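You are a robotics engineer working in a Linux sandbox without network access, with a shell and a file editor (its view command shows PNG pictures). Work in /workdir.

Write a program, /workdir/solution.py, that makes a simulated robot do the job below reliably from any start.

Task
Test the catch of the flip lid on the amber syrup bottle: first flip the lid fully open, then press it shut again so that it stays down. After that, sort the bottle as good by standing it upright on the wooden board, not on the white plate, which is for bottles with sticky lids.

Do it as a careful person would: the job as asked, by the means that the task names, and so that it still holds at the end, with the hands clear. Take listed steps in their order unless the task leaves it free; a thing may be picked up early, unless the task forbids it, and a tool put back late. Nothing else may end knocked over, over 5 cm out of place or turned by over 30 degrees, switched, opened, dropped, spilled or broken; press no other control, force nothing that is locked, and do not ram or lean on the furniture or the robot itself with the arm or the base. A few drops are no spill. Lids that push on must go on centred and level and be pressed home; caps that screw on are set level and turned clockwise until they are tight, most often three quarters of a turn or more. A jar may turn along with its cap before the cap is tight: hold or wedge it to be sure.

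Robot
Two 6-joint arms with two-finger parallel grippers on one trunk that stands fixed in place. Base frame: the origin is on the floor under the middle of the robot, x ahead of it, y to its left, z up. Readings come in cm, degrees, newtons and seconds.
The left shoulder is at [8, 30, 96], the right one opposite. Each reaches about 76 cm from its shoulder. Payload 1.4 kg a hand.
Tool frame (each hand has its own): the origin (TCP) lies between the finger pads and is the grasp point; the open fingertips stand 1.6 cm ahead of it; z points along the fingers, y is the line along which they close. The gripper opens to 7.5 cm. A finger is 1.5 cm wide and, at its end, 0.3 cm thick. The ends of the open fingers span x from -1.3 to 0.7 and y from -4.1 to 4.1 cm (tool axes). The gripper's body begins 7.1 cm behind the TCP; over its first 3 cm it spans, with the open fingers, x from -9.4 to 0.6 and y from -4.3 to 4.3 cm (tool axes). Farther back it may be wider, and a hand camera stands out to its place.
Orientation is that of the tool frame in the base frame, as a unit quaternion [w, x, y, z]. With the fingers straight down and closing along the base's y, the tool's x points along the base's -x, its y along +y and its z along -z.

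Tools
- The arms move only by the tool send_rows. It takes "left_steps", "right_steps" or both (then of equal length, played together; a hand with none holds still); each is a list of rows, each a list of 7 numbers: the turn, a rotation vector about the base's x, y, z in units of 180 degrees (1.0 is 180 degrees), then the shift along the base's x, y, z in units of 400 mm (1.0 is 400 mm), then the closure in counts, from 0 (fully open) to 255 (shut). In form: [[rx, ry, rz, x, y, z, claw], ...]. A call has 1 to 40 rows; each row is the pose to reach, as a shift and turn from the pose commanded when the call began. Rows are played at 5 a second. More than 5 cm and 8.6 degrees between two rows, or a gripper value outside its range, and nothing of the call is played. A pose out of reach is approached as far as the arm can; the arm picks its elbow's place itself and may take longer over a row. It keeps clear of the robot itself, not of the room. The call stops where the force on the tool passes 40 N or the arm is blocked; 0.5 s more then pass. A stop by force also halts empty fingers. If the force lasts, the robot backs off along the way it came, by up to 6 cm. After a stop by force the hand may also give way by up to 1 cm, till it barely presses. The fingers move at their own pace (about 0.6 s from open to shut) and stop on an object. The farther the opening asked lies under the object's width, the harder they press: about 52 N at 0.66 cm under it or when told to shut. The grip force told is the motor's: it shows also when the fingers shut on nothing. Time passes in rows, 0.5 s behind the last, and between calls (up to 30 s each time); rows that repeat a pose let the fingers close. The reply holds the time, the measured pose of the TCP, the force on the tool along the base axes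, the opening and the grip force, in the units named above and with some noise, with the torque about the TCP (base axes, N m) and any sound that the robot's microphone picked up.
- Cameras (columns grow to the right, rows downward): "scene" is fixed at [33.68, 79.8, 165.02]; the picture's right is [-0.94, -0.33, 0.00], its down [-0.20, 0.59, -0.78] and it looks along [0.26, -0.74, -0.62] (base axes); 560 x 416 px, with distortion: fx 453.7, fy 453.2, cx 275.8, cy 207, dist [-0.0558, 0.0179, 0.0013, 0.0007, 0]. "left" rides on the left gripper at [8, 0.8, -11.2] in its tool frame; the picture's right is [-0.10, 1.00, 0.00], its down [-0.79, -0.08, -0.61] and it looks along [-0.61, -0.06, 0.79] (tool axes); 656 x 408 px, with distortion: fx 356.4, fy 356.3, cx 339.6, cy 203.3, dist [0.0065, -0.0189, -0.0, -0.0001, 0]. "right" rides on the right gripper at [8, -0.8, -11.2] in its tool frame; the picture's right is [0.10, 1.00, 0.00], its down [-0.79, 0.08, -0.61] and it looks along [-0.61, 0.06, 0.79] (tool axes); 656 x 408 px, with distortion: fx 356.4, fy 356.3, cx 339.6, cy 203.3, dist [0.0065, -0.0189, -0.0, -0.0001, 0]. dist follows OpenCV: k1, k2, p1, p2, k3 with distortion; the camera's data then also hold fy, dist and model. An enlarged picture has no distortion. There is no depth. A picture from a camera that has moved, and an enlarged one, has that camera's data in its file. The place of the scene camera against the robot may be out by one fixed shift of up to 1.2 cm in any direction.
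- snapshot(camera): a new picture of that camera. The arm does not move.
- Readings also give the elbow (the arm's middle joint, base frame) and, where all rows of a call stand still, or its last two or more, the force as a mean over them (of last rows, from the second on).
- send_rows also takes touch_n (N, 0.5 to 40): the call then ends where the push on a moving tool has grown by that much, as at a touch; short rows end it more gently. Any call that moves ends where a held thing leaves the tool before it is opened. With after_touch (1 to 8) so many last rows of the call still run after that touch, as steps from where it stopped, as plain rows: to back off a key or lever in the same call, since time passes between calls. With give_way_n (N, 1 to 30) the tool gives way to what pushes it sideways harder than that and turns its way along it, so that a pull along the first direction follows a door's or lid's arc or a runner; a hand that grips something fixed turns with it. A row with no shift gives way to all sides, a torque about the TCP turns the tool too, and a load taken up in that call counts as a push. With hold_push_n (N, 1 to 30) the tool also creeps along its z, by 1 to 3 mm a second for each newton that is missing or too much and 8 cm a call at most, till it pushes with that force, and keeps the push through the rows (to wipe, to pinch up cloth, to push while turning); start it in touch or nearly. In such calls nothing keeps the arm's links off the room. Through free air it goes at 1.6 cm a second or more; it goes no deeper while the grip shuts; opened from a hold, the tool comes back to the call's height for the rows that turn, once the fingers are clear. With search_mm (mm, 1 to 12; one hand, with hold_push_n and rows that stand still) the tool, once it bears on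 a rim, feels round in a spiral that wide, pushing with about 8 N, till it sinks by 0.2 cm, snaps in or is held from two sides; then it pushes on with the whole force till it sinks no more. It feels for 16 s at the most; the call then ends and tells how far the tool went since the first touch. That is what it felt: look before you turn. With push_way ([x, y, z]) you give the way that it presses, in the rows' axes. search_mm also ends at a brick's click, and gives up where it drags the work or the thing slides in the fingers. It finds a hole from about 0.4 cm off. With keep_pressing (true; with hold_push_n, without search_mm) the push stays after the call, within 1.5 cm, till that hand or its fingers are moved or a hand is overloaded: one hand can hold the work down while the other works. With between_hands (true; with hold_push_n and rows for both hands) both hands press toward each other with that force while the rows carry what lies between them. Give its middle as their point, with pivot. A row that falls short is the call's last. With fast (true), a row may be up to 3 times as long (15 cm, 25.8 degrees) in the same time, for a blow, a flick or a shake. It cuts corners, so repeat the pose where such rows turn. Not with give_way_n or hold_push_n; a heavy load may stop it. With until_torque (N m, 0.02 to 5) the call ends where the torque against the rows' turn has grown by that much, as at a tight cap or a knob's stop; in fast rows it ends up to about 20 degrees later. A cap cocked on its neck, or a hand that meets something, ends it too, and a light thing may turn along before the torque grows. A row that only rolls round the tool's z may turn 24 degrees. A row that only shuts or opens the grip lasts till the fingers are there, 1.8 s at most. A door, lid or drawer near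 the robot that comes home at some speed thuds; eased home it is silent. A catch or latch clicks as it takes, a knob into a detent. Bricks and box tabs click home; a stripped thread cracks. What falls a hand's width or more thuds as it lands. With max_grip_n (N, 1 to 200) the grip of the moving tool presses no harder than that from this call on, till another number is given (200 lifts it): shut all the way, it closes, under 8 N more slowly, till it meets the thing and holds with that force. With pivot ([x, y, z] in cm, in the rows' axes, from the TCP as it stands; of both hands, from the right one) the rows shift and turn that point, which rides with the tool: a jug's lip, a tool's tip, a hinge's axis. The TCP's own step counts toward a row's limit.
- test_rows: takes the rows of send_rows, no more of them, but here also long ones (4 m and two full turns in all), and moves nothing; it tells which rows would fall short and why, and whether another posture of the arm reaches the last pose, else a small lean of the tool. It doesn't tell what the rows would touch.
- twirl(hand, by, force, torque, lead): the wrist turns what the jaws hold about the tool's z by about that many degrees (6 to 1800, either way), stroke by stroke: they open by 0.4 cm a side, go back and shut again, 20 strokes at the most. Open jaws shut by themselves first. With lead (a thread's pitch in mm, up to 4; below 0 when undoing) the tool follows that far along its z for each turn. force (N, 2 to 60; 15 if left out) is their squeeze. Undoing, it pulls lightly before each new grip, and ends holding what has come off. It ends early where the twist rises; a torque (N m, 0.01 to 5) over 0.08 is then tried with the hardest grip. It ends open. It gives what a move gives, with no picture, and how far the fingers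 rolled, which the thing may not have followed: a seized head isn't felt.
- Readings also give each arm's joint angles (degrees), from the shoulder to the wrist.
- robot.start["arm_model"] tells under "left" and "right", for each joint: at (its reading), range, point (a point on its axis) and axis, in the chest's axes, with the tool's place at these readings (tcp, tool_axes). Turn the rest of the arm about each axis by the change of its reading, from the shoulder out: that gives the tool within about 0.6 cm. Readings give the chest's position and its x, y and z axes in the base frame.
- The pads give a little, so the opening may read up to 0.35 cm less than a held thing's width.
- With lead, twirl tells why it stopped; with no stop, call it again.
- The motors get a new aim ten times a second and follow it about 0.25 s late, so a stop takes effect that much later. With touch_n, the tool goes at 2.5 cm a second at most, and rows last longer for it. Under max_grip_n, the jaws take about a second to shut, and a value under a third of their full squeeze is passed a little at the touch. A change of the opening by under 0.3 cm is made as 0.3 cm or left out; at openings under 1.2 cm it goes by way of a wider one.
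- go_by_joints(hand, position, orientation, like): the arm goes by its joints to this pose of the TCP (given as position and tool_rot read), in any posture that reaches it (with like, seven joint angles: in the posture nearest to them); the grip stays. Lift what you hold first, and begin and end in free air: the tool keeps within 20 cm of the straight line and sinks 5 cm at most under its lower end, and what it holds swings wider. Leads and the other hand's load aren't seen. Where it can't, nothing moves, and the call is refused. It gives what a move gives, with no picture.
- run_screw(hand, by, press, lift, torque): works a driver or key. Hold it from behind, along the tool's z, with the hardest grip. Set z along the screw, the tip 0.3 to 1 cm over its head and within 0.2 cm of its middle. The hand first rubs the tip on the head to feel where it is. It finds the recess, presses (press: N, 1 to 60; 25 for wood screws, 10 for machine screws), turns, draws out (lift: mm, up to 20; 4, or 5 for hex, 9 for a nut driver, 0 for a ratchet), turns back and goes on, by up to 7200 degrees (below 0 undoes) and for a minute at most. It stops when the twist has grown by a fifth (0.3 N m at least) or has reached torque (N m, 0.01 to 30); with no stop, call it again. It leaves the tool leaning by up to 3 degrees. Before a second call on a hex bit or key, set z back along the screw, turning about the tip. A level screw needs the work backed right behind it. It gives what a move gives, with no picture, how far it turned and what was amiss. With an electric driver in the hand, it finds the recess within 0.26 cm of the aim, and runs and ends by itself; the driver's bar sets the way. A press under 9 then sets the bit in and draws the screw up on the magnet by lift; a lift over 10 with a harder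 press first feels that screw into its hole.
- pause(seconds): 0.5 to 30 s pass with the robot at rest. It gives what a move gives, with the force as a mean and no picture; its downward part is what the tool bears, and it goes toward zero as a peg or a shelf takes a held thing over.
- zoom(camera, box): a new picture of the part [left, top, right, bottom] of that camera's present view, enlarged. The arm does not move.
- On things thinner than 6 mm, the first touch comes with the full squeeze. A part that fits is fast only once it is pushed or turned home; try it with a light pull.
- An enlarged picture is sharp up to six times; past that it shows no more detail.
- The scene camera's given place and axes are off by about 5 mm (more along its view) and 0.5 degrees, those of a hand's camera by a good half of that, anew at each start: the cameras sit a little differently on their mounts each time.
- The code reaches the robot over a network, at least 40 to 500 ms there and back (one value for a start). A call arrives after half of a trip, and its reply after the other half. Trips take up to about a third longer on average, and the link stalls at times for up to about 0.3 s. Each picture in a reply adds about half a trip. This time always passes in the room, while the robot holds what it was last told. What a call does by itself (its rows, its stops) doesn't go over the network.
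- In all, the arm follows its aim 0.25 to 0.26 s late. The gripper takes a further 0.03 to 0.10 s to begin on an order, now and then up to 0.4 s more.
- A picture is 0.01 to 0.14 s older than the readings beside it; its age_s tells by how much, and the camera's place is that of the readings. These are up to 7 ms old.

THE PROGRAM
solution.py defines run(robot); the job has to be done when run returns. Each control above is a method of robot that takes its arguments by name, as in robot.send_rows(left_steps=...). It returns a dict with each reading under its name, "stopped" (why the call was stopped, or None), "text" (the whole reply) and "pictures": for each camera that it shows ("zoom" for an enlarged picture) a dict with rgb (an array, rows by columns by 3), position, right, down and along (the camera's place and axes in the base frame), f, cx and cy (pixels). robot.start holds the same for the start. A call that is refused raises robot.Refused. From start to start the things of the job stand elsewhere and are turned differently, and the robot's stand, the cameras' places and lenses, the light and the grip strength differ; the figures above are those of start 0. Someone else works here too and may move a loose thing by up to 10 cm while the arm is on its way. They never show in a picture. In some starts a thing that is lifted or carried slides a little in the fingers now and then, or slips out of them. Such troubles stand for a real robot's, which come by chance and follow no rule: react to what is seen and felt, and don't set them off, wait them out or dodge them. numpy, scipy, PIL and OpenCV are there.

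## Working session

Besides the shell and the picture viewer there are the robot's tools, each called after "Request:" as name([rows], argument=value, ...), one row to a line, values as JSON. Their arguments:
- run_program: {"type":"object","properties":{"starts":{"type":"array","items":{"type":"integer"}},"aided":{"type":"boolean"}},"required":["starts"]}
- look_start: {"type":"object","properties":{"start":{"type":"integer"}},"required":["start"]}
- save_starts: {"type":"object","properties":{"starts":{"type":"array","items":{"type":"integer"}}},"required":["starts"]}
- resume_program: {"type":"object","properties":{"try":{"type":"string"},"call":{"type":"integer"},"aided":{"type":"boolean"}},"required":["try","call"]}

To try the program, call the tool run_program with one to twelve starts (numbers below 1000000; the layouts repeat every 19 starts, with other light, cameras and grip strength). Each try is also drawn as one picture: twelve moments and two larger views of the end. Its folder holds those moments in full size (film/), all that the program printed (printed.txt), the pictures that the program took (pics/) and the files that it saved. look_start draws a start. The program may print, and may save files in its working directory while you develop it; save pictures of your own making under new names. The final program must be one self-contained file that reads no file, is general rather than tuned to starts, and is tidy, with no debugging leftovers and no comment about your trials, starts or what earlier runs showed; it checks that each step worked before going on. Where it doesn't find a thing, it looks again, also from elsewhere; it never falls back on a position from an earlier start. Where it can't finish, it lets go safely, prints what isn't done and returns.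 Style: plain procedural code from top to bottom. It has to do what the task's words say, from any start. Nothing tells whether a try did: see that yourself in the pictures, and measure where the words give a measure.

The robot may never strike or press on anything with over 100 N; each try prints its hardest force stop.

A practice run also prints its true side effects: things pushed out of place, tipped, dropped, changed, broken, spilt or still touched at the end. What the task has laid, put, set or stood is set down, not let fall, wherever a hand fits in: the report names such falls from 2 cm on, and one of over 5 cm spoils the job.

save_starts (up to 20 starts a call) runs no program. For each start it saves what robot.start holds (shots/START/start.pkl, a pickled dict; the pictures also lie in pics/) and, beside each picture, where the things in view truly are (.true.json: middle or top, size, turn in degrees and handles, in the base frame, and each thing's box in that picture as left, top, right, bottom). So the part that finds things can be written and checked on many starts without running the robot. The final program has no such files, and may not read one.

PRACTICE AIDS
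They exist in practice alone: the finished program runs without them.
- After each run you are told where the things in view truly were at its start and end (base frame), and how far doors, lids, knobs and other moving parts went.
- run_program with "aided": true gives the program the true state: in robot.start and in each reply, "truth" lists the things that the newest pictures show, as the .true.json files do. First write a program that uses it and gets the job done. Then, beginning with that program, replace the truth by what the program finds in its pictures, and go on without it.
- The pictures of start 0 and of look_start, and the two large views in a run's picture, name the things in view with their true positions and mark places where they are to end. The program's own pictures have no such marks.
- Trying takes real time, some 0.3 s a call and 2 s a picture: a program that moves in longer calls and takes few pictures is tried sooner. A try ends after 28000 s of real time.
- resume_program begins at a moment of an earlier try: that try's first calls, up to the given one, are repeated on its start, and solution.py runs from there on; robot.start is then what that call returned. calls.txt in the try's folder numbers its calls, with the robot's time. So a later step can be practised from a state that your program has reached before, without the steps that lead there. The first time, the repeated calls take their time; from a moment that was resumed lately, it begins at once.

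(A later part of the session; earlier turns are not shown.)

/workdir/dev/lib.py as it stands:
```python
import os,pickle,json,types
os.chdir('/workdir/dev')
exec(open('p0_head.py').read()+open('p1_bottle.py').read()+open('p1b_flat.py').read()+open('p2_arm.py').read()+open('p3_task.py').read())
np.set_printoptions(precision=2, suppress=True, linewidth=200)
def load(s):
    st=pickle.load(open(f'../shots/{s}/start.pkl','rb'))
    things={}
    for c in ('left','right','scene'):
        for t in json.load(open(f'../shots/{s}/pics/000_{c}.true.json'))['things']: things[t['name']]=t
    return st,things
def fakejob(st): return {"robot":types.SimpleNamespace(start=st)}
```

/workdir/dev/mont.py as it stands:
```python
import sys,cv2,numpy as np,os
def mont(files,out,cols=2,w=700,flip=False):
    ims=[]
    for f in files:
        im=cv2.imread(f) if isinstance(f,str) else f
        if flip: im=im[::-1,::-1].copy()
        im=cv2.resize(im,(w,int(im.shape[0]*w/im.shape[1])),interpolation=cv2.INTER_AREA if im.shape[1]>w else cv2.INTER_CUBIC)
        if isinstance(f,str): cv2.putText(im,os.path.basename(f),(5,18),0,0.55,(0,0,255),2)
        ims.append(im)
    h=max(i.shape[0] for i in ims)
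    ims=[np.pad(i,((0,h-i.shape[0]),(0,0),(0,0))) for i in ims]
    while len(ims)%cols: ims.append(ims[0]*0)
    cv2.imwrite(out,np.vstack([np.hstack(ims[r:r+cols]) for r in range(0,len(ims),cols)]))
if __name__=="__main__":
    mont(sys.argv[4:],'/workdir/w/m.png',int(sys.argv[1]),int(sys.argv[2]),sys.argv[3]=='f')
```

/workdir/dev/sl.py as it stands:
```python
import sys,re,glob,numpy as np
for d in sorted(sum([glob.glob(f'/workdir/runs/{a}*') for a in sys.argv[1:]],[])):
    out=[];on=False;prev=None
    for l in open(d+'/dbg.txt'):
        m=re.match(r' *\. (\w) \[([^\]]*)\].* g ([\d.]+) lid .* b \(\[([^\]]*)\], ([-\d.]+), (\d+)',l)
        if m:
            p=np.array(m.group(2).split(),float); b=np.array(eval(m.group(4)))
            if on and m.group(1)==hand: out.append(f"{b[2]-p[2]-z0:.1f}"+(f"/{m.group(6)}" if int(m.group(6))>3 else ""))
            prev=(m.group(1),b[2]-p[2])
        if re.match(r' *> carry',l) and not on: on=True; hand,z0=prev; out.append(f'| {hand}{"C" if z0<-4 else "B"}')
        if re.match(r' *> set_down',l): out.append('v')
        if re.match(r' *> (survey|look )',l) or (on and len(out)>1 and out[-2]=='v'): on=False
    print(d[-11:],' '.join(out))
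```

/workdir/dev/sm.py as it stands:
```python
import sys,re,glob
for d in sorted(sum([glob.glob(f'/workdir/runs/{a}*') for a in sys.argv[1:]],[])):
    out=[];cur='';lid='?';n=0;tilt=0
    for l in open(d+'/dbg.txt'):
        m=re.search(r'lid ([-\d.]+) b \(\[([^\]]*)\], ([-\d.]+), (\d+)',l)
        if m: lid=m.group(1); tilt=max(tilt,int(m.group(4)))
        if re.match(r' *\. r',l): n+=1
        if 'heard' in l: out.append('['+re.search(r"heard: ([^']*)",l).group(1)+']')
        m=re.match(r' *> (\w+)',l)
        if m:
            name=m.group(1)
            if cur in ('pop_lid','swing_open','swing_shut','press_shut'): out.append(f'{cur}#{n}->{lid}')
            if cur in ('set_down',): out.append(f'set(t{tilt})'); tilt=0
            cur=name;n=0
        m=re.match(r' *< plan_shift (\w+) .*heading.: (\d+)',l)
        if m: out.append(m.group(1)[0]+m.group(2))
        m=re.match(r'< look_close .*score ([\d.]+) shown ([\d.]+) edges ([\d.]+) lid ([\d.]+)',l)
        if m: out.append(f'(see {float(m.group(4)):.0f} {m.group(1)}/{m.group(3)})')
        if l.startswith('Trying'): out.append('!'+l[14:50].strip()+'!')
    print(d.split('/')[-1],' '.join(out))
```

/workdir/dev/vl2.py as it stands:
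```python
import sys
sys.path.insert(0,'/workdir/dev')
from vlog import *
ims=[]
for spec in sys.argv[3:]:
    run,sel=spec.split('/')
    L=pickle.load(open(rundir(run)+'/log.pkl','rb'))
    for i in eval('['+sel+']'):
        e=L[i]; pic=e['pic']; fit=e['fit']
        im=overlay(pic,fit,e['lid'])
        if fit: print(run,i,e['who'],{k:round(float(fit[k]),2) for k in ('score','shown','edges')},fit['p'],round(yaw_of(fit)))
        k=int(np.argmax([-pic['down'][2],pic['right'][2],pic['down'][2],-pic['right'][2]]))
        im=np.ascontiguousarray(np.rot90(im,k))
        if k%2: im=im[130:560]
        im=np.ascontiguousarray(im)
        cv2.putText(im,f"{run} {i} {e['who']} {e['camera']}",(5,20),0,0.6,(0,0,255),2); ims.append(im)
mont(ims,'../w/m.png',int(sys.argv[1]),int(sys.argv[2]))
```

Request:
run_program(starts=[53,54,55,56,57,58,59,60,61,62,63,64], aided=true)

```text
start 53: the program ran to its end; ended at 345 s after 172 calls; force stops 0; side effects: none; picture: runs/019_start53/film.png
truly, at the start (base frame, cm): cane syrup bottle flip lid middle [51.9, -8.2, 106.1], turned to -0.0 degrees (shut 0.0, open 150.0); cane syrup bottle middle [51.9, -8.2, 97.3], turned 84.0 degrees; cutting board middle [50.4, 16.1, 90.1], turned 120.0 degrees; side plate middle [48.2, -34.0, 90.0], turned 0.0 degrees; dish cabinet drawer middle [49.2, 2.5, 76.2], slid to 0.0 (shut 0.0, open 39.0)
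truly, at the end (base frame, cm): cane syrup bottle flip lid middle [49.3, 16.5, 108.3], turned to -0.0 degrees (shut 0.0, open 150.0); cane syrup bottle middle [49.3, 16.6, 99.5], turned -17.0 degrees; cutting board middle [50.4, 16.1, 90.1], turned 120.0 degrees; side plate middle [48.2, -34.0, 90.0], turned 0.0 degrees
truly, parts that move: cane syrup bottle flip lid turns from 0 (shut) to 150 (open) degrees: -0 at the start, -0 to 150 on the way, -0 at the end; dish cabinet drawer slides from 0 (shut) to 390 (open) mm: 0 at the start, 0 to 0 on the way, 0 at the end
Trying mode ('survey', 10, 0, 'first')
Trying again: the bottle stands elsewhere now
Trying again: the bottle stands elsewhere now
The lid was flipped open and pressed shut, and the bottle stands on the board.

start 54: the program ran to its end; ended at 292 s after 150 calls; force stops 0; side effects: none; picture: runs/019_start54/film.png
truly, at the start (base frame, cm): cane syrup bottle flip lid middle [54.9, 6.2, 106.1], turned to -0.0 degrees (shut 0.0, open 150.0); cane syrup bottle middle [54.9, 6.2, 97.3], turned -5.0 degrees; cutting board middle [65.3, 29.6, 90.1], turned -72.0 degrees; dish cabinet drawer middle [49.2, 7.5, 76.2], slid to 0.0 (shut 0.0, open 39.0); side plate middle [55.0, -20.9, 90.0], turned 0.0 degrees
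truly, at the end (base frame, cm): cane syrup bottle flip lid middle [65.4, 29.6, 108.3], turned to -0.0 degrees (shut 0.0, open 150.0); cane syrup bottle middle [65.4, 29.7, 99.5], turned 2.0 degrees; cutting board middle [65.3, 29.6, 90.1], turned -72.0 degrees; side plate middle [55.0, -20.9, 90.0], turned 0.0 degrees
truly, parts that move: cane syrup bottle flip lid turns from 0 (shut) to 150 (open) degrees: -0 at the start, -0 to 150 on the way, -0 at the end; dish cabinet drawer slides from 0 (shut) to 390 (open) mm: 0 at the start, 0 to 0 on the way, 0 at the end
Trying mode ('survey', 0, 10, 'first')
Trying again: the bottle stands elsewhere now
The lid was flipped open and pressed shut, and the bottle stands on the board.

start 55: the program ran to its end; ended at 363 s after 187 calls; force stops 0; side effects: none; picture: runs/019_start55/film.png
truly, at the start (base frame, cm): cane syrup bottle flip lid middle [51.5, -16.3, 106.1], turned to -0.0 degrees (shut 0.0, open 150.0); cane syrup bottle middle [51.5, -16.3, 97.3], turned 125.0 degrees; cutting board middle [61.1, 12.3, 90.1], turned 15.0 degrees; side plate middle [60.0, -34.2, 90.0], turned 0.0 degrees; dish cabinet drawer middle [54.2, -2.5, 76.2], slid to 0.0 (shut 0.0, open 39.0)
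truly, at the end (base frame, cm): cane syrup bottle flip lid middle [61.0, 11.1, 108.3], turned to -0.0 degrees (shut 0.0, open 150.0); cane syrup bottle middle [61.0, 11.1, 99.5], turned -18.0 degrees; cutting board middle [61.1, 12.3, 90.1], turned 15.0 degrees; side plate middle [60.0, -34.2, 90.0], turned 0.0 degrees
truly, parts that move: cane syrup bottle flip lid turns from 0 (shut) to 150 (open) degrees: -0 at the start, -0 to 150 on the way, -0 at the end; dish cabinet drawer slides from 0 (shut) to 390 (open) mm: 0 at the start, 0 to 0 on the way, 0 at the end
Trying mode ('sight', 0, 8, 'first')
The lid was flipped open and pressed shut, and the bottle stands on the board.

start 56: the program ran to its end; ended at 266 s after 150 calls; force stops 0; side effects: none; picture: runs/019_start56/film.png
truly, at the start (base frame, cm): cane syrup bottle flip lid middle [59.7, 0.6, 106.1], turned to -0.0 degrees (shut 0.0, open 150.0); cane syrup bottle middle [59.7, 0.6, 97.3], turned -8.0 degrees; cutting board middle [71.0, 30.4, 90.1], turned 92.0 degrees; side plate middle [60.0, -23.1, 90.0], turned 0.0 degrees; dish cabinet drawer middle [54.2, 2.5, 76.2], slid to 0.0 (shut 0.0, open 39.0)
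truly, at the end (base frame, cm): cane syrup bottle flip lid middle [72.2, 30.5, 108.3], turned to -0.0 degrees (shut 0.0, open 150.0); cane syrup bottle middle [72.2, 30.5, 99.5], turned -1.0 degrees; cutting board middle [71.0, 30.4, 90.1], turned 92.0 degrees; side plate middle [60.0, -23.1, 90.0], turned 0.0 degrees
truly, parts that move: cane syrup bottle flip lid turns from 0 (shut) to 150 (open) degrees: -0 at the start, -0 to 150 on the way, -0 at the end; dish cabinet drawer slides from 0 (shut) to 390 (open) mm: 0 at the start, 0 to 0 on the way, 0 at the end
Trying mode ('sight', 0, -4, 'test')
The lid was flipped open and pressed shut, and the bottle stands on the board.

start 57: the program ran to its end; ended at 287 s after 163 calls; force stops 0; side effects: none; picture: runs/019_start57/film.png
truly, at the start (base frame, cm): cane syrup bottle flip lid middle [61.3, -3.2, 106.1], turned to -0.0 degrees (shut 0.0, open 150.0); cane syrup bottle middle [61.3, -3.2, 97.3], turned 38.0 degrees; cutting board middle [59.1, 26.1, 90.1], turned -116.0 degrees; dish cabinet drawer middle [54.2, 7.5, 76.2], slid to 0.0 (shut 0.0, open 39.0); side plate middle [70.0, -29.0, 90.0], turned 0.0 degrees
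truly, at the end (base frame, cm): cane syrup bottle flip lid middle [59.3, 27.0, 108.3], turned to -0.0 degrees (shut 0.0, open 150.0); cane syrup bottle middle [59.3, 27.1, 99.5], turned -3.0 degrees; cutting board middle [59.1, 26.1, 90.1], turned -116.0 degrees
truly, parts that move: cane syrup bottle flip lid turns from 0 (shut) to 150 (open) degrees: -0 at the start, -0 to 150 on the way, -0 at the end; dish cabinet drawer slides from 0 (shut) to 390 (open) mm: 0 at the start, 0 to 0 on the way, 0 at the end
Trying mode ('sight', -3, 0, 'final')
The lid was flipped open and pressed shut, and the bottle stands on the board.

start 58: the program ran to its end; ended at 478 s after 262 calls; force stops 0; side effects: none; picture: runs/019_start58/film.png
truly, at the start (base frame, cm): cane syrup bottle flip lid middle [50.7, -11.8, 106.1], turned to -0.0 degrees (shut 0.0, open 150.0); cane syrup bottle middle [50.7, -11.8, 97.3], turned 96.0 degrees; cutting board middle [63.1, 16.4, 90.1], turned -159.0 degrees; side plate middle [57.1, -34.0, 90.0], turned 0.0 degrees; dish cabinet drawer middle [59.2, 2.5, 76.2], slid to 0.0 (shut 0.0, open 39.0)
truly, at the end (base frame, cm): cane syrup bottle flip lid middle [60.6, 16.2, 108.3], turned to -0.0 degrees (shut 0.0, open 150.0); cane syrup bottle middle [60.7, 16.3, 99.5], turned -18.0 degrees; cutting board middle [63.1, 16.4, 90.1], turned -159.0 degrees; side plate middle [57.1, -34.0, 90.0], turned 0.0 degrees
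truly, parts that move: cane syrup bottle flip lid turns from 0 (shut) to 150 (open) degrees: -0 at the start, -0 to 150 on the way, -0 at the end; dish cabinet drawer slides from 0 (shut) to 390 (open) mm: 0 at the start, 0 to 0 on the way, 0 at the end
Trying mode ('board', -3, -9.5)
Trying again: the bottle has slid in the fingers
Trying again: stopped in row 8 (left hand): the held thing left the tool; the commanded pose is now the measured one
Trying again: the bottle stands elsewhere now
Trying again: stopped in row 10 (right hand): the held thing left the tool; the commanded pose is now the measured one
Trying again: the bottle has slid in the fingers
The lid was flipped open and pressed shut, and the bottle stands on the board.

start 59: the program ran to its end; ended at 288 s after 146 calls; force stops 0; side effects: none; picture: runs/019_start59/film.png
truly, at the start (base frame, cm): cane syrup bottle flip lid middle [48.8, -16.1, 106.1], turned to -0.0 degrees (shut 0.0, open 150.0); cane syrup bottle middle [48.8, -16.1, 97.3], turned -90.0 degrees; cutting board middle [55.1, 18.7, 90.1], turned 132.0 degrees; side plate middle [50.4, -39.0, 90.0], turned 0.0 degrees; dish cabinet drawer middle [54.2, -2.5, 76.2], slid to 0.0 (shut 0.0, open 39.0)
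truly, at the end (base frame, cm): cane syrup bottle flip lid middle [56.1, 19.7, 108.3], turned to -0.0 degrees (shut 0.0, open 150.0); cane syrup bottle middle [56.1, 19.8, 99.5], turned -11.0 degrees; cutting board middle [55.1, 18.7, 90.1], turned 132.0 degrees; side plate middle [50.4, -39.0, 90.0], turned 0.0 degrees
truly, parts that move: cane syrup bottle flip lid turns from 0 (shut) to 150 (open) degrees: -0 at the start, -0 to 150 on the way, -0 at the end; dish cabinet drawer slides from 0 (shut) to 390 (open) mm: 0 at the start, 0 to 0 on the way, 0 at the end
Trying mode ('board', 7, 7)
The lid was flipped open and pressed shut, and the bottle stands on the board.

start 60: the program ran to its end; ended at 290 s after 166 calls; force stops 0; side effects: none; picture: runs/019_start60/film.png
truly, at the start (base frame, cm): cane syrup bottle flip lid middle [48.8, -8.9, 106.1], turned to -0.0 degrees (shut 0.0, open 150.0); cane syrup bottle middle [48.8, -8.9, 97.3], turned -102.0 degrees; cutting board middle [68.7, 16.9, 90.1], turned 167.0 degrees; dish cabinet drawer middle [49.2, 2.5, 76.2], slid to 0.0 (shut 0.0, open 39.0); side plate middle [63.1, -34.0, 90.0], turned 0.0 degrees
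truly, at the end (base frame, cm): cane syrup bottle flip lid middle [69.5, 18.7, 108.3], turned to -0.0 degrees (shut 0.0, open 150.0); cane syrup bottle middle [69.5, 18.8, 99.5], turned -11.0 degrees; cutting board middle [68.7, 16.9, 90.1], turned 167.0 degrees; side plate middle [63.1, -34.0, 90.0], turned 0.0 degrees
truly, parts that move: cane syrup bottle flip lid turns from 0 (shut) to 150 (open) degrees: -0 at the start, -0 to 150 on the way, -0 at the end; dish cabinet drawer slides from 0 (shut) to 390 (open) mm: 0 at the start, 0 to 0 on the way, 0 at the end
Trying mode ('abort', 'swing_open')
Trying again: injected
The lid was flipped open and pressed shut, and the bottle stands on the board.

start 61: the program ran to its end; ended at 287 s after 156 calls; force stops 0; side effects: none; picture: runs/019_start61/film.png
truly, at the start (base frame, cm): cane syrup bottle flip lid middle [43.7, -14.4, 106.1], turned to -0.0 degrees (shut 0.0, open 150.0); cane syrup bottle middle [43.7, -14.4, 97.3], turned -177.0 degrees; cutting board middle [52.9, 22.0, 90.1], turned 93.0 degrees; side plate middle [48.1, -29.0, 90.0], turned 0.0 degrees; dish cabinet drawer middle [49.2, 7.5, 76.2], slid to 0.0 (shut 0.0, open 39.0)
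truly, at the end (base frame, cm): cane syrup bottle flip lid middle [52.3, 21.1, 108.3], turned to -0.0 degrees (shut 0.0, open 150.0); cane syrup bottle middle [52.3, 21.1, 99.5], turned -16.0 degrees; cutting board middle [52.9, 22.0, 90.1], turned 93.0 degrees; side plate middle [48.1, -29.0, 90.0], turned 0.0 degrees
truly, parts that move: cane syrup bottle flip lid turns from 0 (shut) to 150 (open) degrees: -0 at the start, -0 to 150 on the way, -0 at the end; dish cabinet drawer slides from 0 (shut) to 390 (open) mm: 0 at the start, 0 to 0 on the way, 0 at the end
Trying mode ('abort', 'pop_lid')
Trying again: injected
The lid was flipped open and pressed shut, and the bottle stands on the board.

start 62: the program ran to its end; ended at 321 s after 194 calls; force stops 0; side effects: none; picture: runs/019_start62/film.png
truly, at the start (base frame, cm): cane syrup bottle flip lid middle [50.0, 1.3, 106.1], turned to -0.0 degrees (shut 0.0, open 150.0); cane syrup bottle middle [50.0, 1.3, 97.3], turned -99.0 degrees; cutting board middle [59.7, 24.8, 90.1], turned -79.0 degrees; side plate middle [65.0, -23.1, 90.0], turned 0.0 degrees; dish cabinet drawer middle [59.2, 2.5, 76.2], slid to 0.0 (shut 0.0, open 39.0)
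truly, at the end (base frame, cm): cane syrup bottle flip lid middle [59.6, 25.2, 108.3], turned to -0.0 degrees (shut 0.0, open 150.0); cane syrup bottle middle [59.6, 25.2, 99.5], turned -6.0 degrees; cutting board middle [59.7, 24.8, 90.1], turned -79.0 degrees; side plate middle [65.0, -23.1, 90.0], turned 0.0 degrees
truly, parts that move: cane syrup bottle flip lid turns from 0 (shut) to 150 (open) degrees: -0 at the start, -0 to 150 on the way, -0 at the end; dish cabinet drawer slides from 0 (shut) to 390 (open) mm: 0 at the start, 0 to 0 on the way, 0 at the end
Trying mode ('skip', 'press_shut')
Trying again: something holds the right hand back
The lid was flipped open and pressed shut, and the bottle stands on the board.

start 63: the program ran to its end; ended at 222 s after 132 calls; force stops 0; side effects: none; picture: runs/019_start63/film.png
truly, at the start (base frame, cm): cane syrup bottle flip lid middle [46.7, -11.4, 106.1], turned to -0.0 degrees (shut 0.0, open 150.0); cane syrup bottle middle [46.7, -11.4, 97.3], turned -143.0 degrees; cutting board middle [53.1, 17.6, 90.1], turned 24.0 degrees; side plate middle [60.0, -38.5, 90.0], turned 0.0 degrees; dish cabinet drawer middle [54.2, 2.5, 76.2], slid to 0.0 (shut 0.0, open 39.0)
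truly, at the end (base frame, cm): cane syrup bottle flip lid middle [59.7, -40.6, 106.7], turned to -0.0 degrees (shut 0.0, open 150.0); cane syrup bottle middle [59.7, -40.6, 97.9], turned -99.0 degrees; cutting board middle [53.1, 17.6, 90.1], turned 24.0 degrees; side plate middle [60.0, -38.5, 90.0], turned 0.0 degrees
truly, parts that move: cane syrup bottle flip lid turns from 0 (shut) to 150 (open) degrees: -0 at the start, -0 to 150 on the way, -0 at the end; dish cabinet drawer slides from 0 (shut) to 390 (open) mm: 0 at the start, 0 to 0 on the way, 0 at the end
Trying mode ('swap',)
The lid was flipped open and pressed shut, and the bottle stands on the board.

start 64: the program ran to its end; ended at 420 s after 254 calls; force stops 0; side effects: none; picture: runs/019_start64/film.png
truly, at the start (base frame, cm): cane syrup bottle flip lid middle [66.4, -10.0, 106.1], turned to -0.0 degrees (shut 0.0, open 150.0); cane syrup bottle middle [66.4, -10.0, 97.3], turned 88.0 degrees; cutting board middle [73.1, 15.3, 90.1], turned -39.0 degrees; dish cabinet drawer middle [54.2, 7.5, 76.2], slid to 0.0 (shut 0.0, open 39.0)
truly, at the end (base frame, cm): cane syrup bottle flip lid middle [75.2, 16.2, 108.3], turned to -0.0 degrees (shut 0.0, open 150.0); cane syrup bottle middle [75.2, 16.2, 99.5], turned -15.0 degrees; cutting board middle [73.1, 15.3, 90.1], turned -39.0 degrees
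truly, parts that move: cane syrup bottle flip lid turns from 0 (shut) to 150 (open) degrees: -0 at the start, -0 to 150 on the way, -0 at the end; dish cabinet drawer slides from 0 (shut) to 390 (open) mm: 0 at the start, 0 to 0 on the way, 0 at the end
Trying mode ('sight', 0, 2.7, 'first')
Trying again: the lid does not open fully
The lid was flipped open and pressed shut, and the bottle stands on the board.
```

```bash
cd /workdir/dev; python3 sm.py 019_start64 019_start58 019_start53; python3 sl.py 019_start58; f=../runs/019_start64/dbg.txt; a=$(grep -n "> pop_lid" $f | head -1 | cut -d: -f1); sed -n "$((a-22)),$((a+62))p" $f | cut -c1-190
```

```text
019_start53 !survey', 10, 0, 'first')! l270 !the bottle stands elsewhere now! l284 !the bottle stands elsewhere now! l270 set(t3) l0 set(t4) (see 0 0.77/0.67) (see 0 0.89/0.67) (see 0 0.78/0.69) pop_lid#14->75.7 (see 68 0.78/0.62) swing_open#10->150.0 (see 148 0.87/0.69) swing_shut#5->4.5 [click] press_shut#9->-0.0 (see 0 0.88/0.67) set(t2)
019_start58 !board', -3, -9.5)! l180 !the bottle has slid in the fingers! r242 set(t4) l76 !stopped in row 8 (left hand): the he! r180 set(t3) l76 !the bottle stands elsewhere now! r90 !stopped in row 10 (right hand): the! r104 set(t1) (see 0 0.81/0.71) (see 0 0.93/0.69) (see 0 0.81/0.68) pop_lid#14->63.2 (see 68 0.79/0.63) swing_open#9->150.0 (see 146 0.92/0.68) swing_shut#5->4.5 [click] press_shut#10->-0.0 (see 0 0.91/0.63) !the bottle has slid in the fingers! set(t5)
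019_start64 !sight', 0, 2.7, 'first')! r256 set(t2) r180 set(t5) r90 set(t1) (see 0 0.79/0.64) (see 0 0.92/0.71) (see 0 0.78/0.64) pop_lid#14->76.6 (see 66 0.79/0.63) swing_open#10->150.0 (see 138 0.87/0.56) (see 140 0.77/0.62) swing_open#10->150.0 (see 130 0.86/0.47) (see 140 0.76/0.62) swing_open#9->150.0 (see 136 0.87/0.55) !the lid does not open fully! (see 142 0.79/0.63) (see 146 0.91/0.73) (see 142 0.77/0.62) swing_open#10->150.0 (see 146 0.90/0.60) swing_shut#5->5.0 [click] press_shut#10->-0.0 (see 0 0.90/0.67) set(t4)
019_start58 | lB -3.2 -3.1 -3.2 -3.4 -3.4 -4.2 -12.7 -10.4 | rC 0.0 0.2 0.4 0.2 -0.4/4 v -0.3/4 | lC -4.8 -6.0 -6.7 -6.7 -4.2 | rB -0.0 0.1 -0.1 -0.5 v -0.4 | rC -5.0 -6.5 -9.5 -9.5 -6.6 | rC -0.1 -0.1 v 0.1 | lB -0.3 -4.8 -5.2 -5.3 -5.1 -5.2 -5.1 -5.1 -6.3 -14.8 -11.8 | lB -0.3 -0.2 -0.2 -0.1 -0.1 -0.2 -0.2 -0.2 -0.3 -0.4/4 -0.3 -0.3/4 -0.3 -0.2/4 v 0.1/4
  picture 17 left
 < look_close [46.03 -6.1  90.1 ] yaw -79 up [0. 0.] score 0.74 shown 0.83 edges 0.59 lid 0.00 lean [0.16 0.28 0.  ]
 . l [44.98 -3.95 98.97] lag [ 0.36 -0.3  -0.04] F [-3.3, 4.1, 1.4] g 7.49 lid -0.0 b ([46.6, -6.0, 97.3], -80.0, 0) 
 . l [45.54 -4.18 99.23] lag [ 0.32 -0.22 -0.04] F [-3.7, 2.8, -1.1] g 7.49 lid -0.0 b ([46.6, -6.0, 97.3], -80.0, 0) 
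 . l [45.69 -4.26 99.45] lag [ 0.17 -0.14 -0.26] F [-3.0, 1.4, 1.2] g 4.46 lid -0.0 b ([46.7, -6.0, 97.3], -81.0, 1) 
< take [46.03 -6.1  90.1 ] yaw -79 up [0. 0.] score 0.74 shown 0.83 edges 0.59 lid 0.00 
. l [45.67 -4.28 99.23] lag [-1.05  0.81 -4.48] F [-3.6, 3.4, 6.6] g 4.46 lid -0.0 b ([46.8, -6.0, 97.3], -80.0, 1) 
. r [ 36.24 -11.14 106.89] lag [-0.17  0.13 -0.29] F [1.0, -1.2, 2.8] g 7.49 lid -0.0 b ([46.8, -6.0, 97.3], -80.0, 1) 
. r [ 36.09 -11.03 106.66] lag [-0.15  0.13 -0.3 ] F [1.1, -0.9, 0.8] g 7.49 lid -0.0 b ([46.8, -6.0, 97.3], -80.0, 1) 
> look_close t=146.1
 picture 18 right
< look_close [47.79 -5.94 89.02] yaw -79 up [ 0. -0.] score 0.79 shown 0.91 edges 0.64 lid 0.00 lean [-0.73 -0.56  0.  ]
. r [ 45.27 -13.3  106.98] lag [ 0.24 -0.01 -0.19] F [-5.6, 0.3, 1.1] g 7.49 lid -0.0 b ([46.8, -6.1, 97.3], -80.0, 1) 
. r [ 45.68 -13.4  106.95] lag [ 0.14 -0.01 -0.13] F [-3.8, 0.9, 0.9] g 7.49 lid -0.0 b ([46.8, -6.1, 97.3], -80.0, 1) 
> look_close t=149.3
 picture 19 right
< look_close [47.91 -5.6  88.92] yaw -81 up [0. 0.] score 0.92 shown 0.85 edges 0.71 lid 0.00 lean [-0.66 -0.83 -0.  ]
. r [ 42.33  -7.86 105.27] lag [-0.19 -0.05 -0.04] F [4.7, 1.1, -1.1] g 7.49 lid -0.0 b ([46.8, -6.1, 97.3], -80.0, 1) 
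. r [ 42.05  -7.91 105.2 ] lag [-0.2  -0.05  0.15] F [3.1, 1.7, -0.9] g 7.49 lid -0.0 b ([46.8, -6.1, 97.3], -80.0, 1) 
> look_close t=152.3
 picture 20 right
< look_close [47.8  -5.71 89.13] yaw -83 up [0. 0.] score 0.78 shown 0.87 edges 0.64 lid 0.00 lean [-0.18 -1.63 -0.01]
> pop_lid t=152.3
 . r [ 42.02  -7.95 105.28] lag [-0.17 -0.01  0.07] F [2.0, 0.9, -0.7] g 0.0 lid -0.0 b ([46.8, -6.1, 97.3], -80.0, 1) 
 . r [ 43.15  -6.78 104.65] lag [0.17 0.15 0.26] F [-2.2, -2.1, 0.8] g 0.0 lid -0.0 b ([46.8, -6.1, 97.3], -80.0, 1) 
 . r [ 43.52  -6.68 104.96] lag [0.04 0.21 0.21] F [-1.8, -1.8, -2.4] g 0.0 lid -0.0 b ([46.8, -6.1, 97.3], -80.0, 1) 
 . r [ 43.52  -6.62 104.95] lag [-0.02  0.22  0.24] F [-1.1, -1.2, -1.5] g 0.0 lid -0.0 b ([46.8, -6.1, 97.3], -80.0, 1) 
 . r [ 44.41  -6.68 105.22] lag [ 0.81 -0.25  0.11] F [-7.4, -2.6, -0.3] g 0.0 lid -0.0 b ([47.0, -6.0, 97.4], -79.0, 2) 
 . l [45.89 -4.19 99.3 ] lag [-1.27  0.72 -4.55] F [-2.5, 2.1, 5.4] g 4.46 lid 0.1 b ([47.1, -5.9, 97.4], -79.0, 2) 
 . r [ 44.58  -6.68 105.92] lag [ 0.58 -0.26  3.82] F [-3.0, -1.0, -7.3] g 0.0 lid 0.1 b ([47.1, -5.9, 97.4], -79.0, 2) 
 . l [45.94 -4.21 99.32] lag [-1.32  0.74 -4.57] F [-0.4, 0.9, 5.4] g 4.46 lid 0.1 b ([47.1, -5.9, 97.4], -79.0, 2) 
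 . r [ 44.63  -6.71 105.92] lag [ 0.53 -0.23  3.82] F [-2.5, -1.0, -6.8] g 0.0 lid 0.1 b ([47.1, -5.9, 97.4], -79.0, 2) 
 . l [45.97 -4.17 99.31] lag [-1.35  0.7  -4.56] F [-1.3, 1.2, 4.3] g 4.46 lid 0.1 b ([47.2, -5.9, 97.4], -79.0, 2) 
 . r [ 44.65  -6.63 105.94] lag [ 0.51 -0.31  3.8 ] F [-2.7, -1.4, -4.7] g 0.0 lid 0.1 b ([47.2, -5.9, 97.4], -79.0, 2) 
 . l [45.97 -4.16 99.3 ] lag [-1.35  0.69 -4.55] F [-0.5, 0.7, 5.7] g 4.46 lid 0.1 b ([47.2, -5.9, 97.4], -79.0, 2) 
 . r [ 44.66  -6.66 105.97] lag [ 0.5  -0.28  3.77] F [-2.5, -1.6, -8.9] g 0.0 lid 0.1 b ([47.2, -5.9, 97.4], -79.0, 2) 
 . l [45.82 -4.24 99.21] lag [-1.2   0.77 -4.46] F [-4.2, 3.5, 4.8] g 4.46 lid 76.6 b ([47.0, -6.0, 97.3], -80.0, 1) 
 . r [ 45.01  -6.92 110.36] lag [ 0.15 -0.02 -0.62] F [-1.5, -0.3, 2.4] g 0.0 lid 76.6 b ([47.0, -6.0, 97.3], -80.0, 1) 
 . l [45.82 -4.24 99.21] lag [-1.2   0.77 -4.46] F [-4.4, 3.7, 5.7] g 4.46 lid 76.6 b ([47.0, -6.0, 97.3], -80.0, 1) 
 . r [ 41.79  -8.07 109.54] lag [ 0.01 -0.12  0.44] F [1.0, 0.9, -2.5] g 0.0 lid 76.6 b ([47.0, -6.0, 97.3], -80.0, 1) 
. r [ 41.78  -8.15 109.57] lag [ 0.02 -0.04  0.41] F [0.4, 0.5, -1.2] g 7.49 lid 76.6 b ([47.0, -6.0, 97.3], -80.0, 1) 
. r [ 41.91  -7.72 106.28] lag [-0.08  0.11 -0.44] F [2.7, -1.0, 1.7] g 7.49 lid 76.6 b ([47.0, -6.0, 97.3], -80.0, 1) 
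. r [ 41.77  -7.68 105.7 ] lag [-0.05  0.01 -0.38] F [0.9, -0.7, 3.0] g 7.49 lid 76.6 b ([47.0, -6.0, 97.3], -80.0, 1) 
> look_close t=177.3
 picture 21 right
< look_close [48.15 -5.56 89.13] yaw -83 up [0. 0.] score 0.79 shown 0.85 edges 0.63 lid 66.00 lean [ 0.03 -2.19 -0.01]
> swing_open t=177.3
 . r [ 41.7   -7.69 105.67] lag [ 0.02  0.02 -0.35] F [-0.4, -0.5, 1.1] g 0.0 lid 76.6 b ([47.0, -6.0, 97.3], -80.0, 1) 
 . r [ 43.59  -6.84 106.63] lag [0.01 0.02 0.52] F [-2.3, -1.9, -3.2] g 0.0 lid 76.6 b ([47.0, -6.0, 97.3], -80.0, 1) 
 . r [ 43.64  -6.88 107.21] lag [ 0.01 -0.02  0.59] F [0.2, -0.8, -3.1] g 0.0 lid 76.6 b ([47.0, -6.0, 97.3], -80.0, 1) 
 . r [ 43.69  -6.93 107.49] lag [-0.03 -0.02  0.51] F [3.7, 1.8, 0.0] g 0.0 lid 76.6 b ([47.0, -6.0, 97.3], -80.0, 1) 
 . r [ 51.26  -5.91 108.44] lag [ 0.34 -0.08  0.06] F [-7.4, -1.4, -0.6] g 0.0 lid 146.6 b ([47.0, -6.0, 97.3], -80.0, 1) 
 . r [ 51.36  -5.98 108.18] lag [-0.03 -0.19 -1.69] F [-2.0, 0.2, 2.4] g 0.0 lid 150.0 b ([47.0, -6.0, 97.3], -80.0, 1) 
 . r [ 48.32 -12.71 111.05] lag [-0.43 -0.07 -0.09] F [5.5, 0.9, 1.5] g 0.0 lid 150.0 b ([47.0, -6.0, 97.3], -80.0, 1) 
. r [ 48.22 -12.73 110.86] lag [-0.33 -0.05  0.1 ] F [2.5, 0.4, -1.4] g 7.49 lid 150.0 b ([47.0, -6.0, 97.3], -80.0, 1) 
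. r [ 45.61 -12.87 108.22] lag [-0.08 -0.02 -0.54] F [2.0, 0.4, 2.0] g 7.49 lid 150.0 b ([47.0, -6.0, 97.3], -80.0, 1) 
. r [ 45.49 -12.84 107.31] lag [-0.03 -0.06 -0.5 ] F [-0.7, 0.2, 2.1] g 7.49 lid 150.0 b ([47.0, -6.0, 97.3], -80.0, 1) 
> look_close t=195.6
 picture 22 right
< look_close [48.66 -5.18 88.79] yaw -82 up [0. 0.] score 0.87 shown 0.87 edges 0.56 lid 138.00 lean [ 0.69 -2.23 -0.03]
. r [ 42.84  -7.46 104.74] lag [-0.21  0.04  0.23] F [-0.5, -0.9, 0.2] g 7.49 lid 150.0 b ([47.0, -6.0, 97.3], -80.0, 1) 
. r [ 42.75  -7.44 105.26] lag [-0.24  0.06  0.16] F [2.4, 0.6, 1.9] g 7.49 lid 150.0 b ([47.0, -6.0, 97.3], -80.0, 1) 
> look_close t=198.6
 picture 23 right
< look_close [48.09 -5.56 89.1 ] yaw -83 up [-0. -0.] score 0.77 shown 0.85 edges 0.62 lid 140.00 lean [ 0.03 -2.09 -0.01]
> swing_open t=198.6
 . r [ 42.74  -7.43 105.34] lag [-0.23  0.05  0.08] F [3.0, -0.7, -0.9] g 0.0 lid 150.0 b ([47.0, -6.0, 97.3], -80.0, 1) 
 . r [ 43.43  -7.07 107.01] lag [-0.01  0.14  0.53] F [-3.5, -1.6, -3.3] g 0.0 lid 150.0 b ([47.0, -6.0, 97.3], -80.0, 1) 
 . r [ 43.6   -6.96 107.55] lag [-0.04  0.12  0.32] F [-0.9, -0.6, -3.3] g 0.0 lid 150.0 b ([47.0, -6.0, 97.3], -80.0, 1) 
 . r [ 51.29  -5.88 108.27] lag [0.21 0.04 0.1 ] F [-5.0, -0.6, 0.8] g 0.0 lid 150.0 b ([47.0, -6.0, 97.3], -80.0, 1) 
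 . r [ 51.27  -5.86 108.18] lag [-0.04 -0.16 -1.81] F [-1.8, -0.9, 1.5] g 0.0 lid 150.0 b ([47.0, -6.0, 97.3], -80.0, 1) 
 . r [ 48.17 -12.51 110.92] lag [-0.35 -0.14 -0.09] F [5.4, 0.8, 0.6] g 0.0 lid 150.0 b ([47.0, -6.0, 97.3], -80.0, 1) 
. r [ 48.07 -12.56 110.73] lag [-0.25 -0.09  0.1 ] F [3.1, 0.7, -0.2] g 7.49 lid 150.0 b ([47.0, -6.0, 97.3], -80.0, 1) 
. r [ 45.51 -12.6  108.05] lag [-0.05 -0.17 -0.5 ] F [3.3, 0.7, 2.1] g 7.49 lid 150.0 b ([47.0, -6.0, 97.3], -80.0, 1) 
. r [ 45.42 -12.96 107.44] lag [ 0.03 -0.04 -0.65] F [-0.1, -0.1, 1.3] g 7.49 lid 150.0 b ([47.0, -6.0, 97.3], -80.0, 1) 
. r [ 45.47 -12.91 106.86] lag [ 0.04 -0.03 -0.34] F [-1.1, -0.2, 1.8] g 7.49 lid 150.0 b ([47.0, -6.0, 97.3], -80.0, 1) 
> look_close t=217.0
 picture 24 right
< look_close [49.   -5.01 88.64] yaw -83 up [0. 0.] score 0.86 shown 0.91 edges 0.47 lid 130.00 lean [ 1.04 -2.5  -0.03]
. r [ 43.33  -7.26 104.29] lag [-0.32  0.06  0.27] F [5.7, 0.6, -1.0] g 7.49 lid 150.0 b ([47.0, -6.0, 97.3], -80.0, 1) 
. r [ 43.03  -7.2  105.08] lag [-0.29  0.09  0.15] F [2.5, 0.2, 0.6] g 7.49 lid 150.0 b ([47.0, -6.0, 97.3], -80.0, 1) 
> look_close t=220.0
 picture 25 right
< look_close [48.12 -5.56 89.07] yaw -83 up [-0. -0.] score 0.76 shown 0.84 edges 0.62 lid 140.00 lean [ 0.05 -2.25 -0.01]
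> swing_open t=220.0
```

```bash
cd /workdir/dev; cat vlog.py; python3 vl2.py 3 620 019:64/19,22,24
```

```text
import sys,os,glob
exec(open('/workdir/dev/lib.py').read())
from mont import mont
def overlay(pic,fit,angle=0.0):
    pic=prepare(pic); im=pic['rgb'][:,:,::-1].copy()
    if fit:
        m=silhouette(pic,fit['p'],fit['R'],angle if angle is not None else lid_angle(pic,fit['p'],fit['R']))
        cs,_=cv2.findContours(m,cv2.RETR_LIST,cv2.CHAIN_APPROX_NONE)
        for c in cs:
            for q in c[::3,0]: im[q[1],q[0]]=(255,60,0)
    return im
def rundir(n): return glob.glob('/workdir/runs/%03d_start%s' % (int(n.split(':')[0]), n.split(':')[1] if ':' in n else '*'))[0]
if __name__=='__main__':
    L=pickle.load(open(rundir(sys.argv[1])+'/log.pkl','rb'))
    sel=eval(sys.argv[2]) if len(sys.argv)>2 else range(len(L))
    cols=int(sys.argv[3]) if len(sys.argv)>3 else 3
    ims=[]
    print(len(L))
    for i in sel:
        e=L[i]; pic=e['pic']
        im=overlay(pic,e['fit'],e['lid'])
        k=int(np.argmax([-pic['down'][2],pic['right'][2],pic['down'][2],-pic['right'][2]]))
        im=np.ascontiguousarray(np.rot90(im,k))
        if k%2: im=im[-520:] if k==1 else im[:520]
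        im=np.ascontiguousarray(im)
        cv2.putText(im,f"{i} {e['who']} {e['camera']}",(5,20),0,0.6,(0,0,255),2); ims.append(im)
    mont(ims,'../w/m.png',cols,int(sys.argv[4]) if len(sys.argv)>4 else 480)
019:64 19 look_close {'score': 0.92, 'shown': 0.85, 'edges': 0.71} [47.82 -5.62 88.91] -81
019:64 22 look_close {'score': 0.87, 'shown': 0.87, 'edges': 0.56} [48.65 -5.39 88.71] -82
019:64 24 look_close {'score': 0.86, 'shown': 0.91, 'edges': 0.47} [48.87 -5.33 88.47] -83
```

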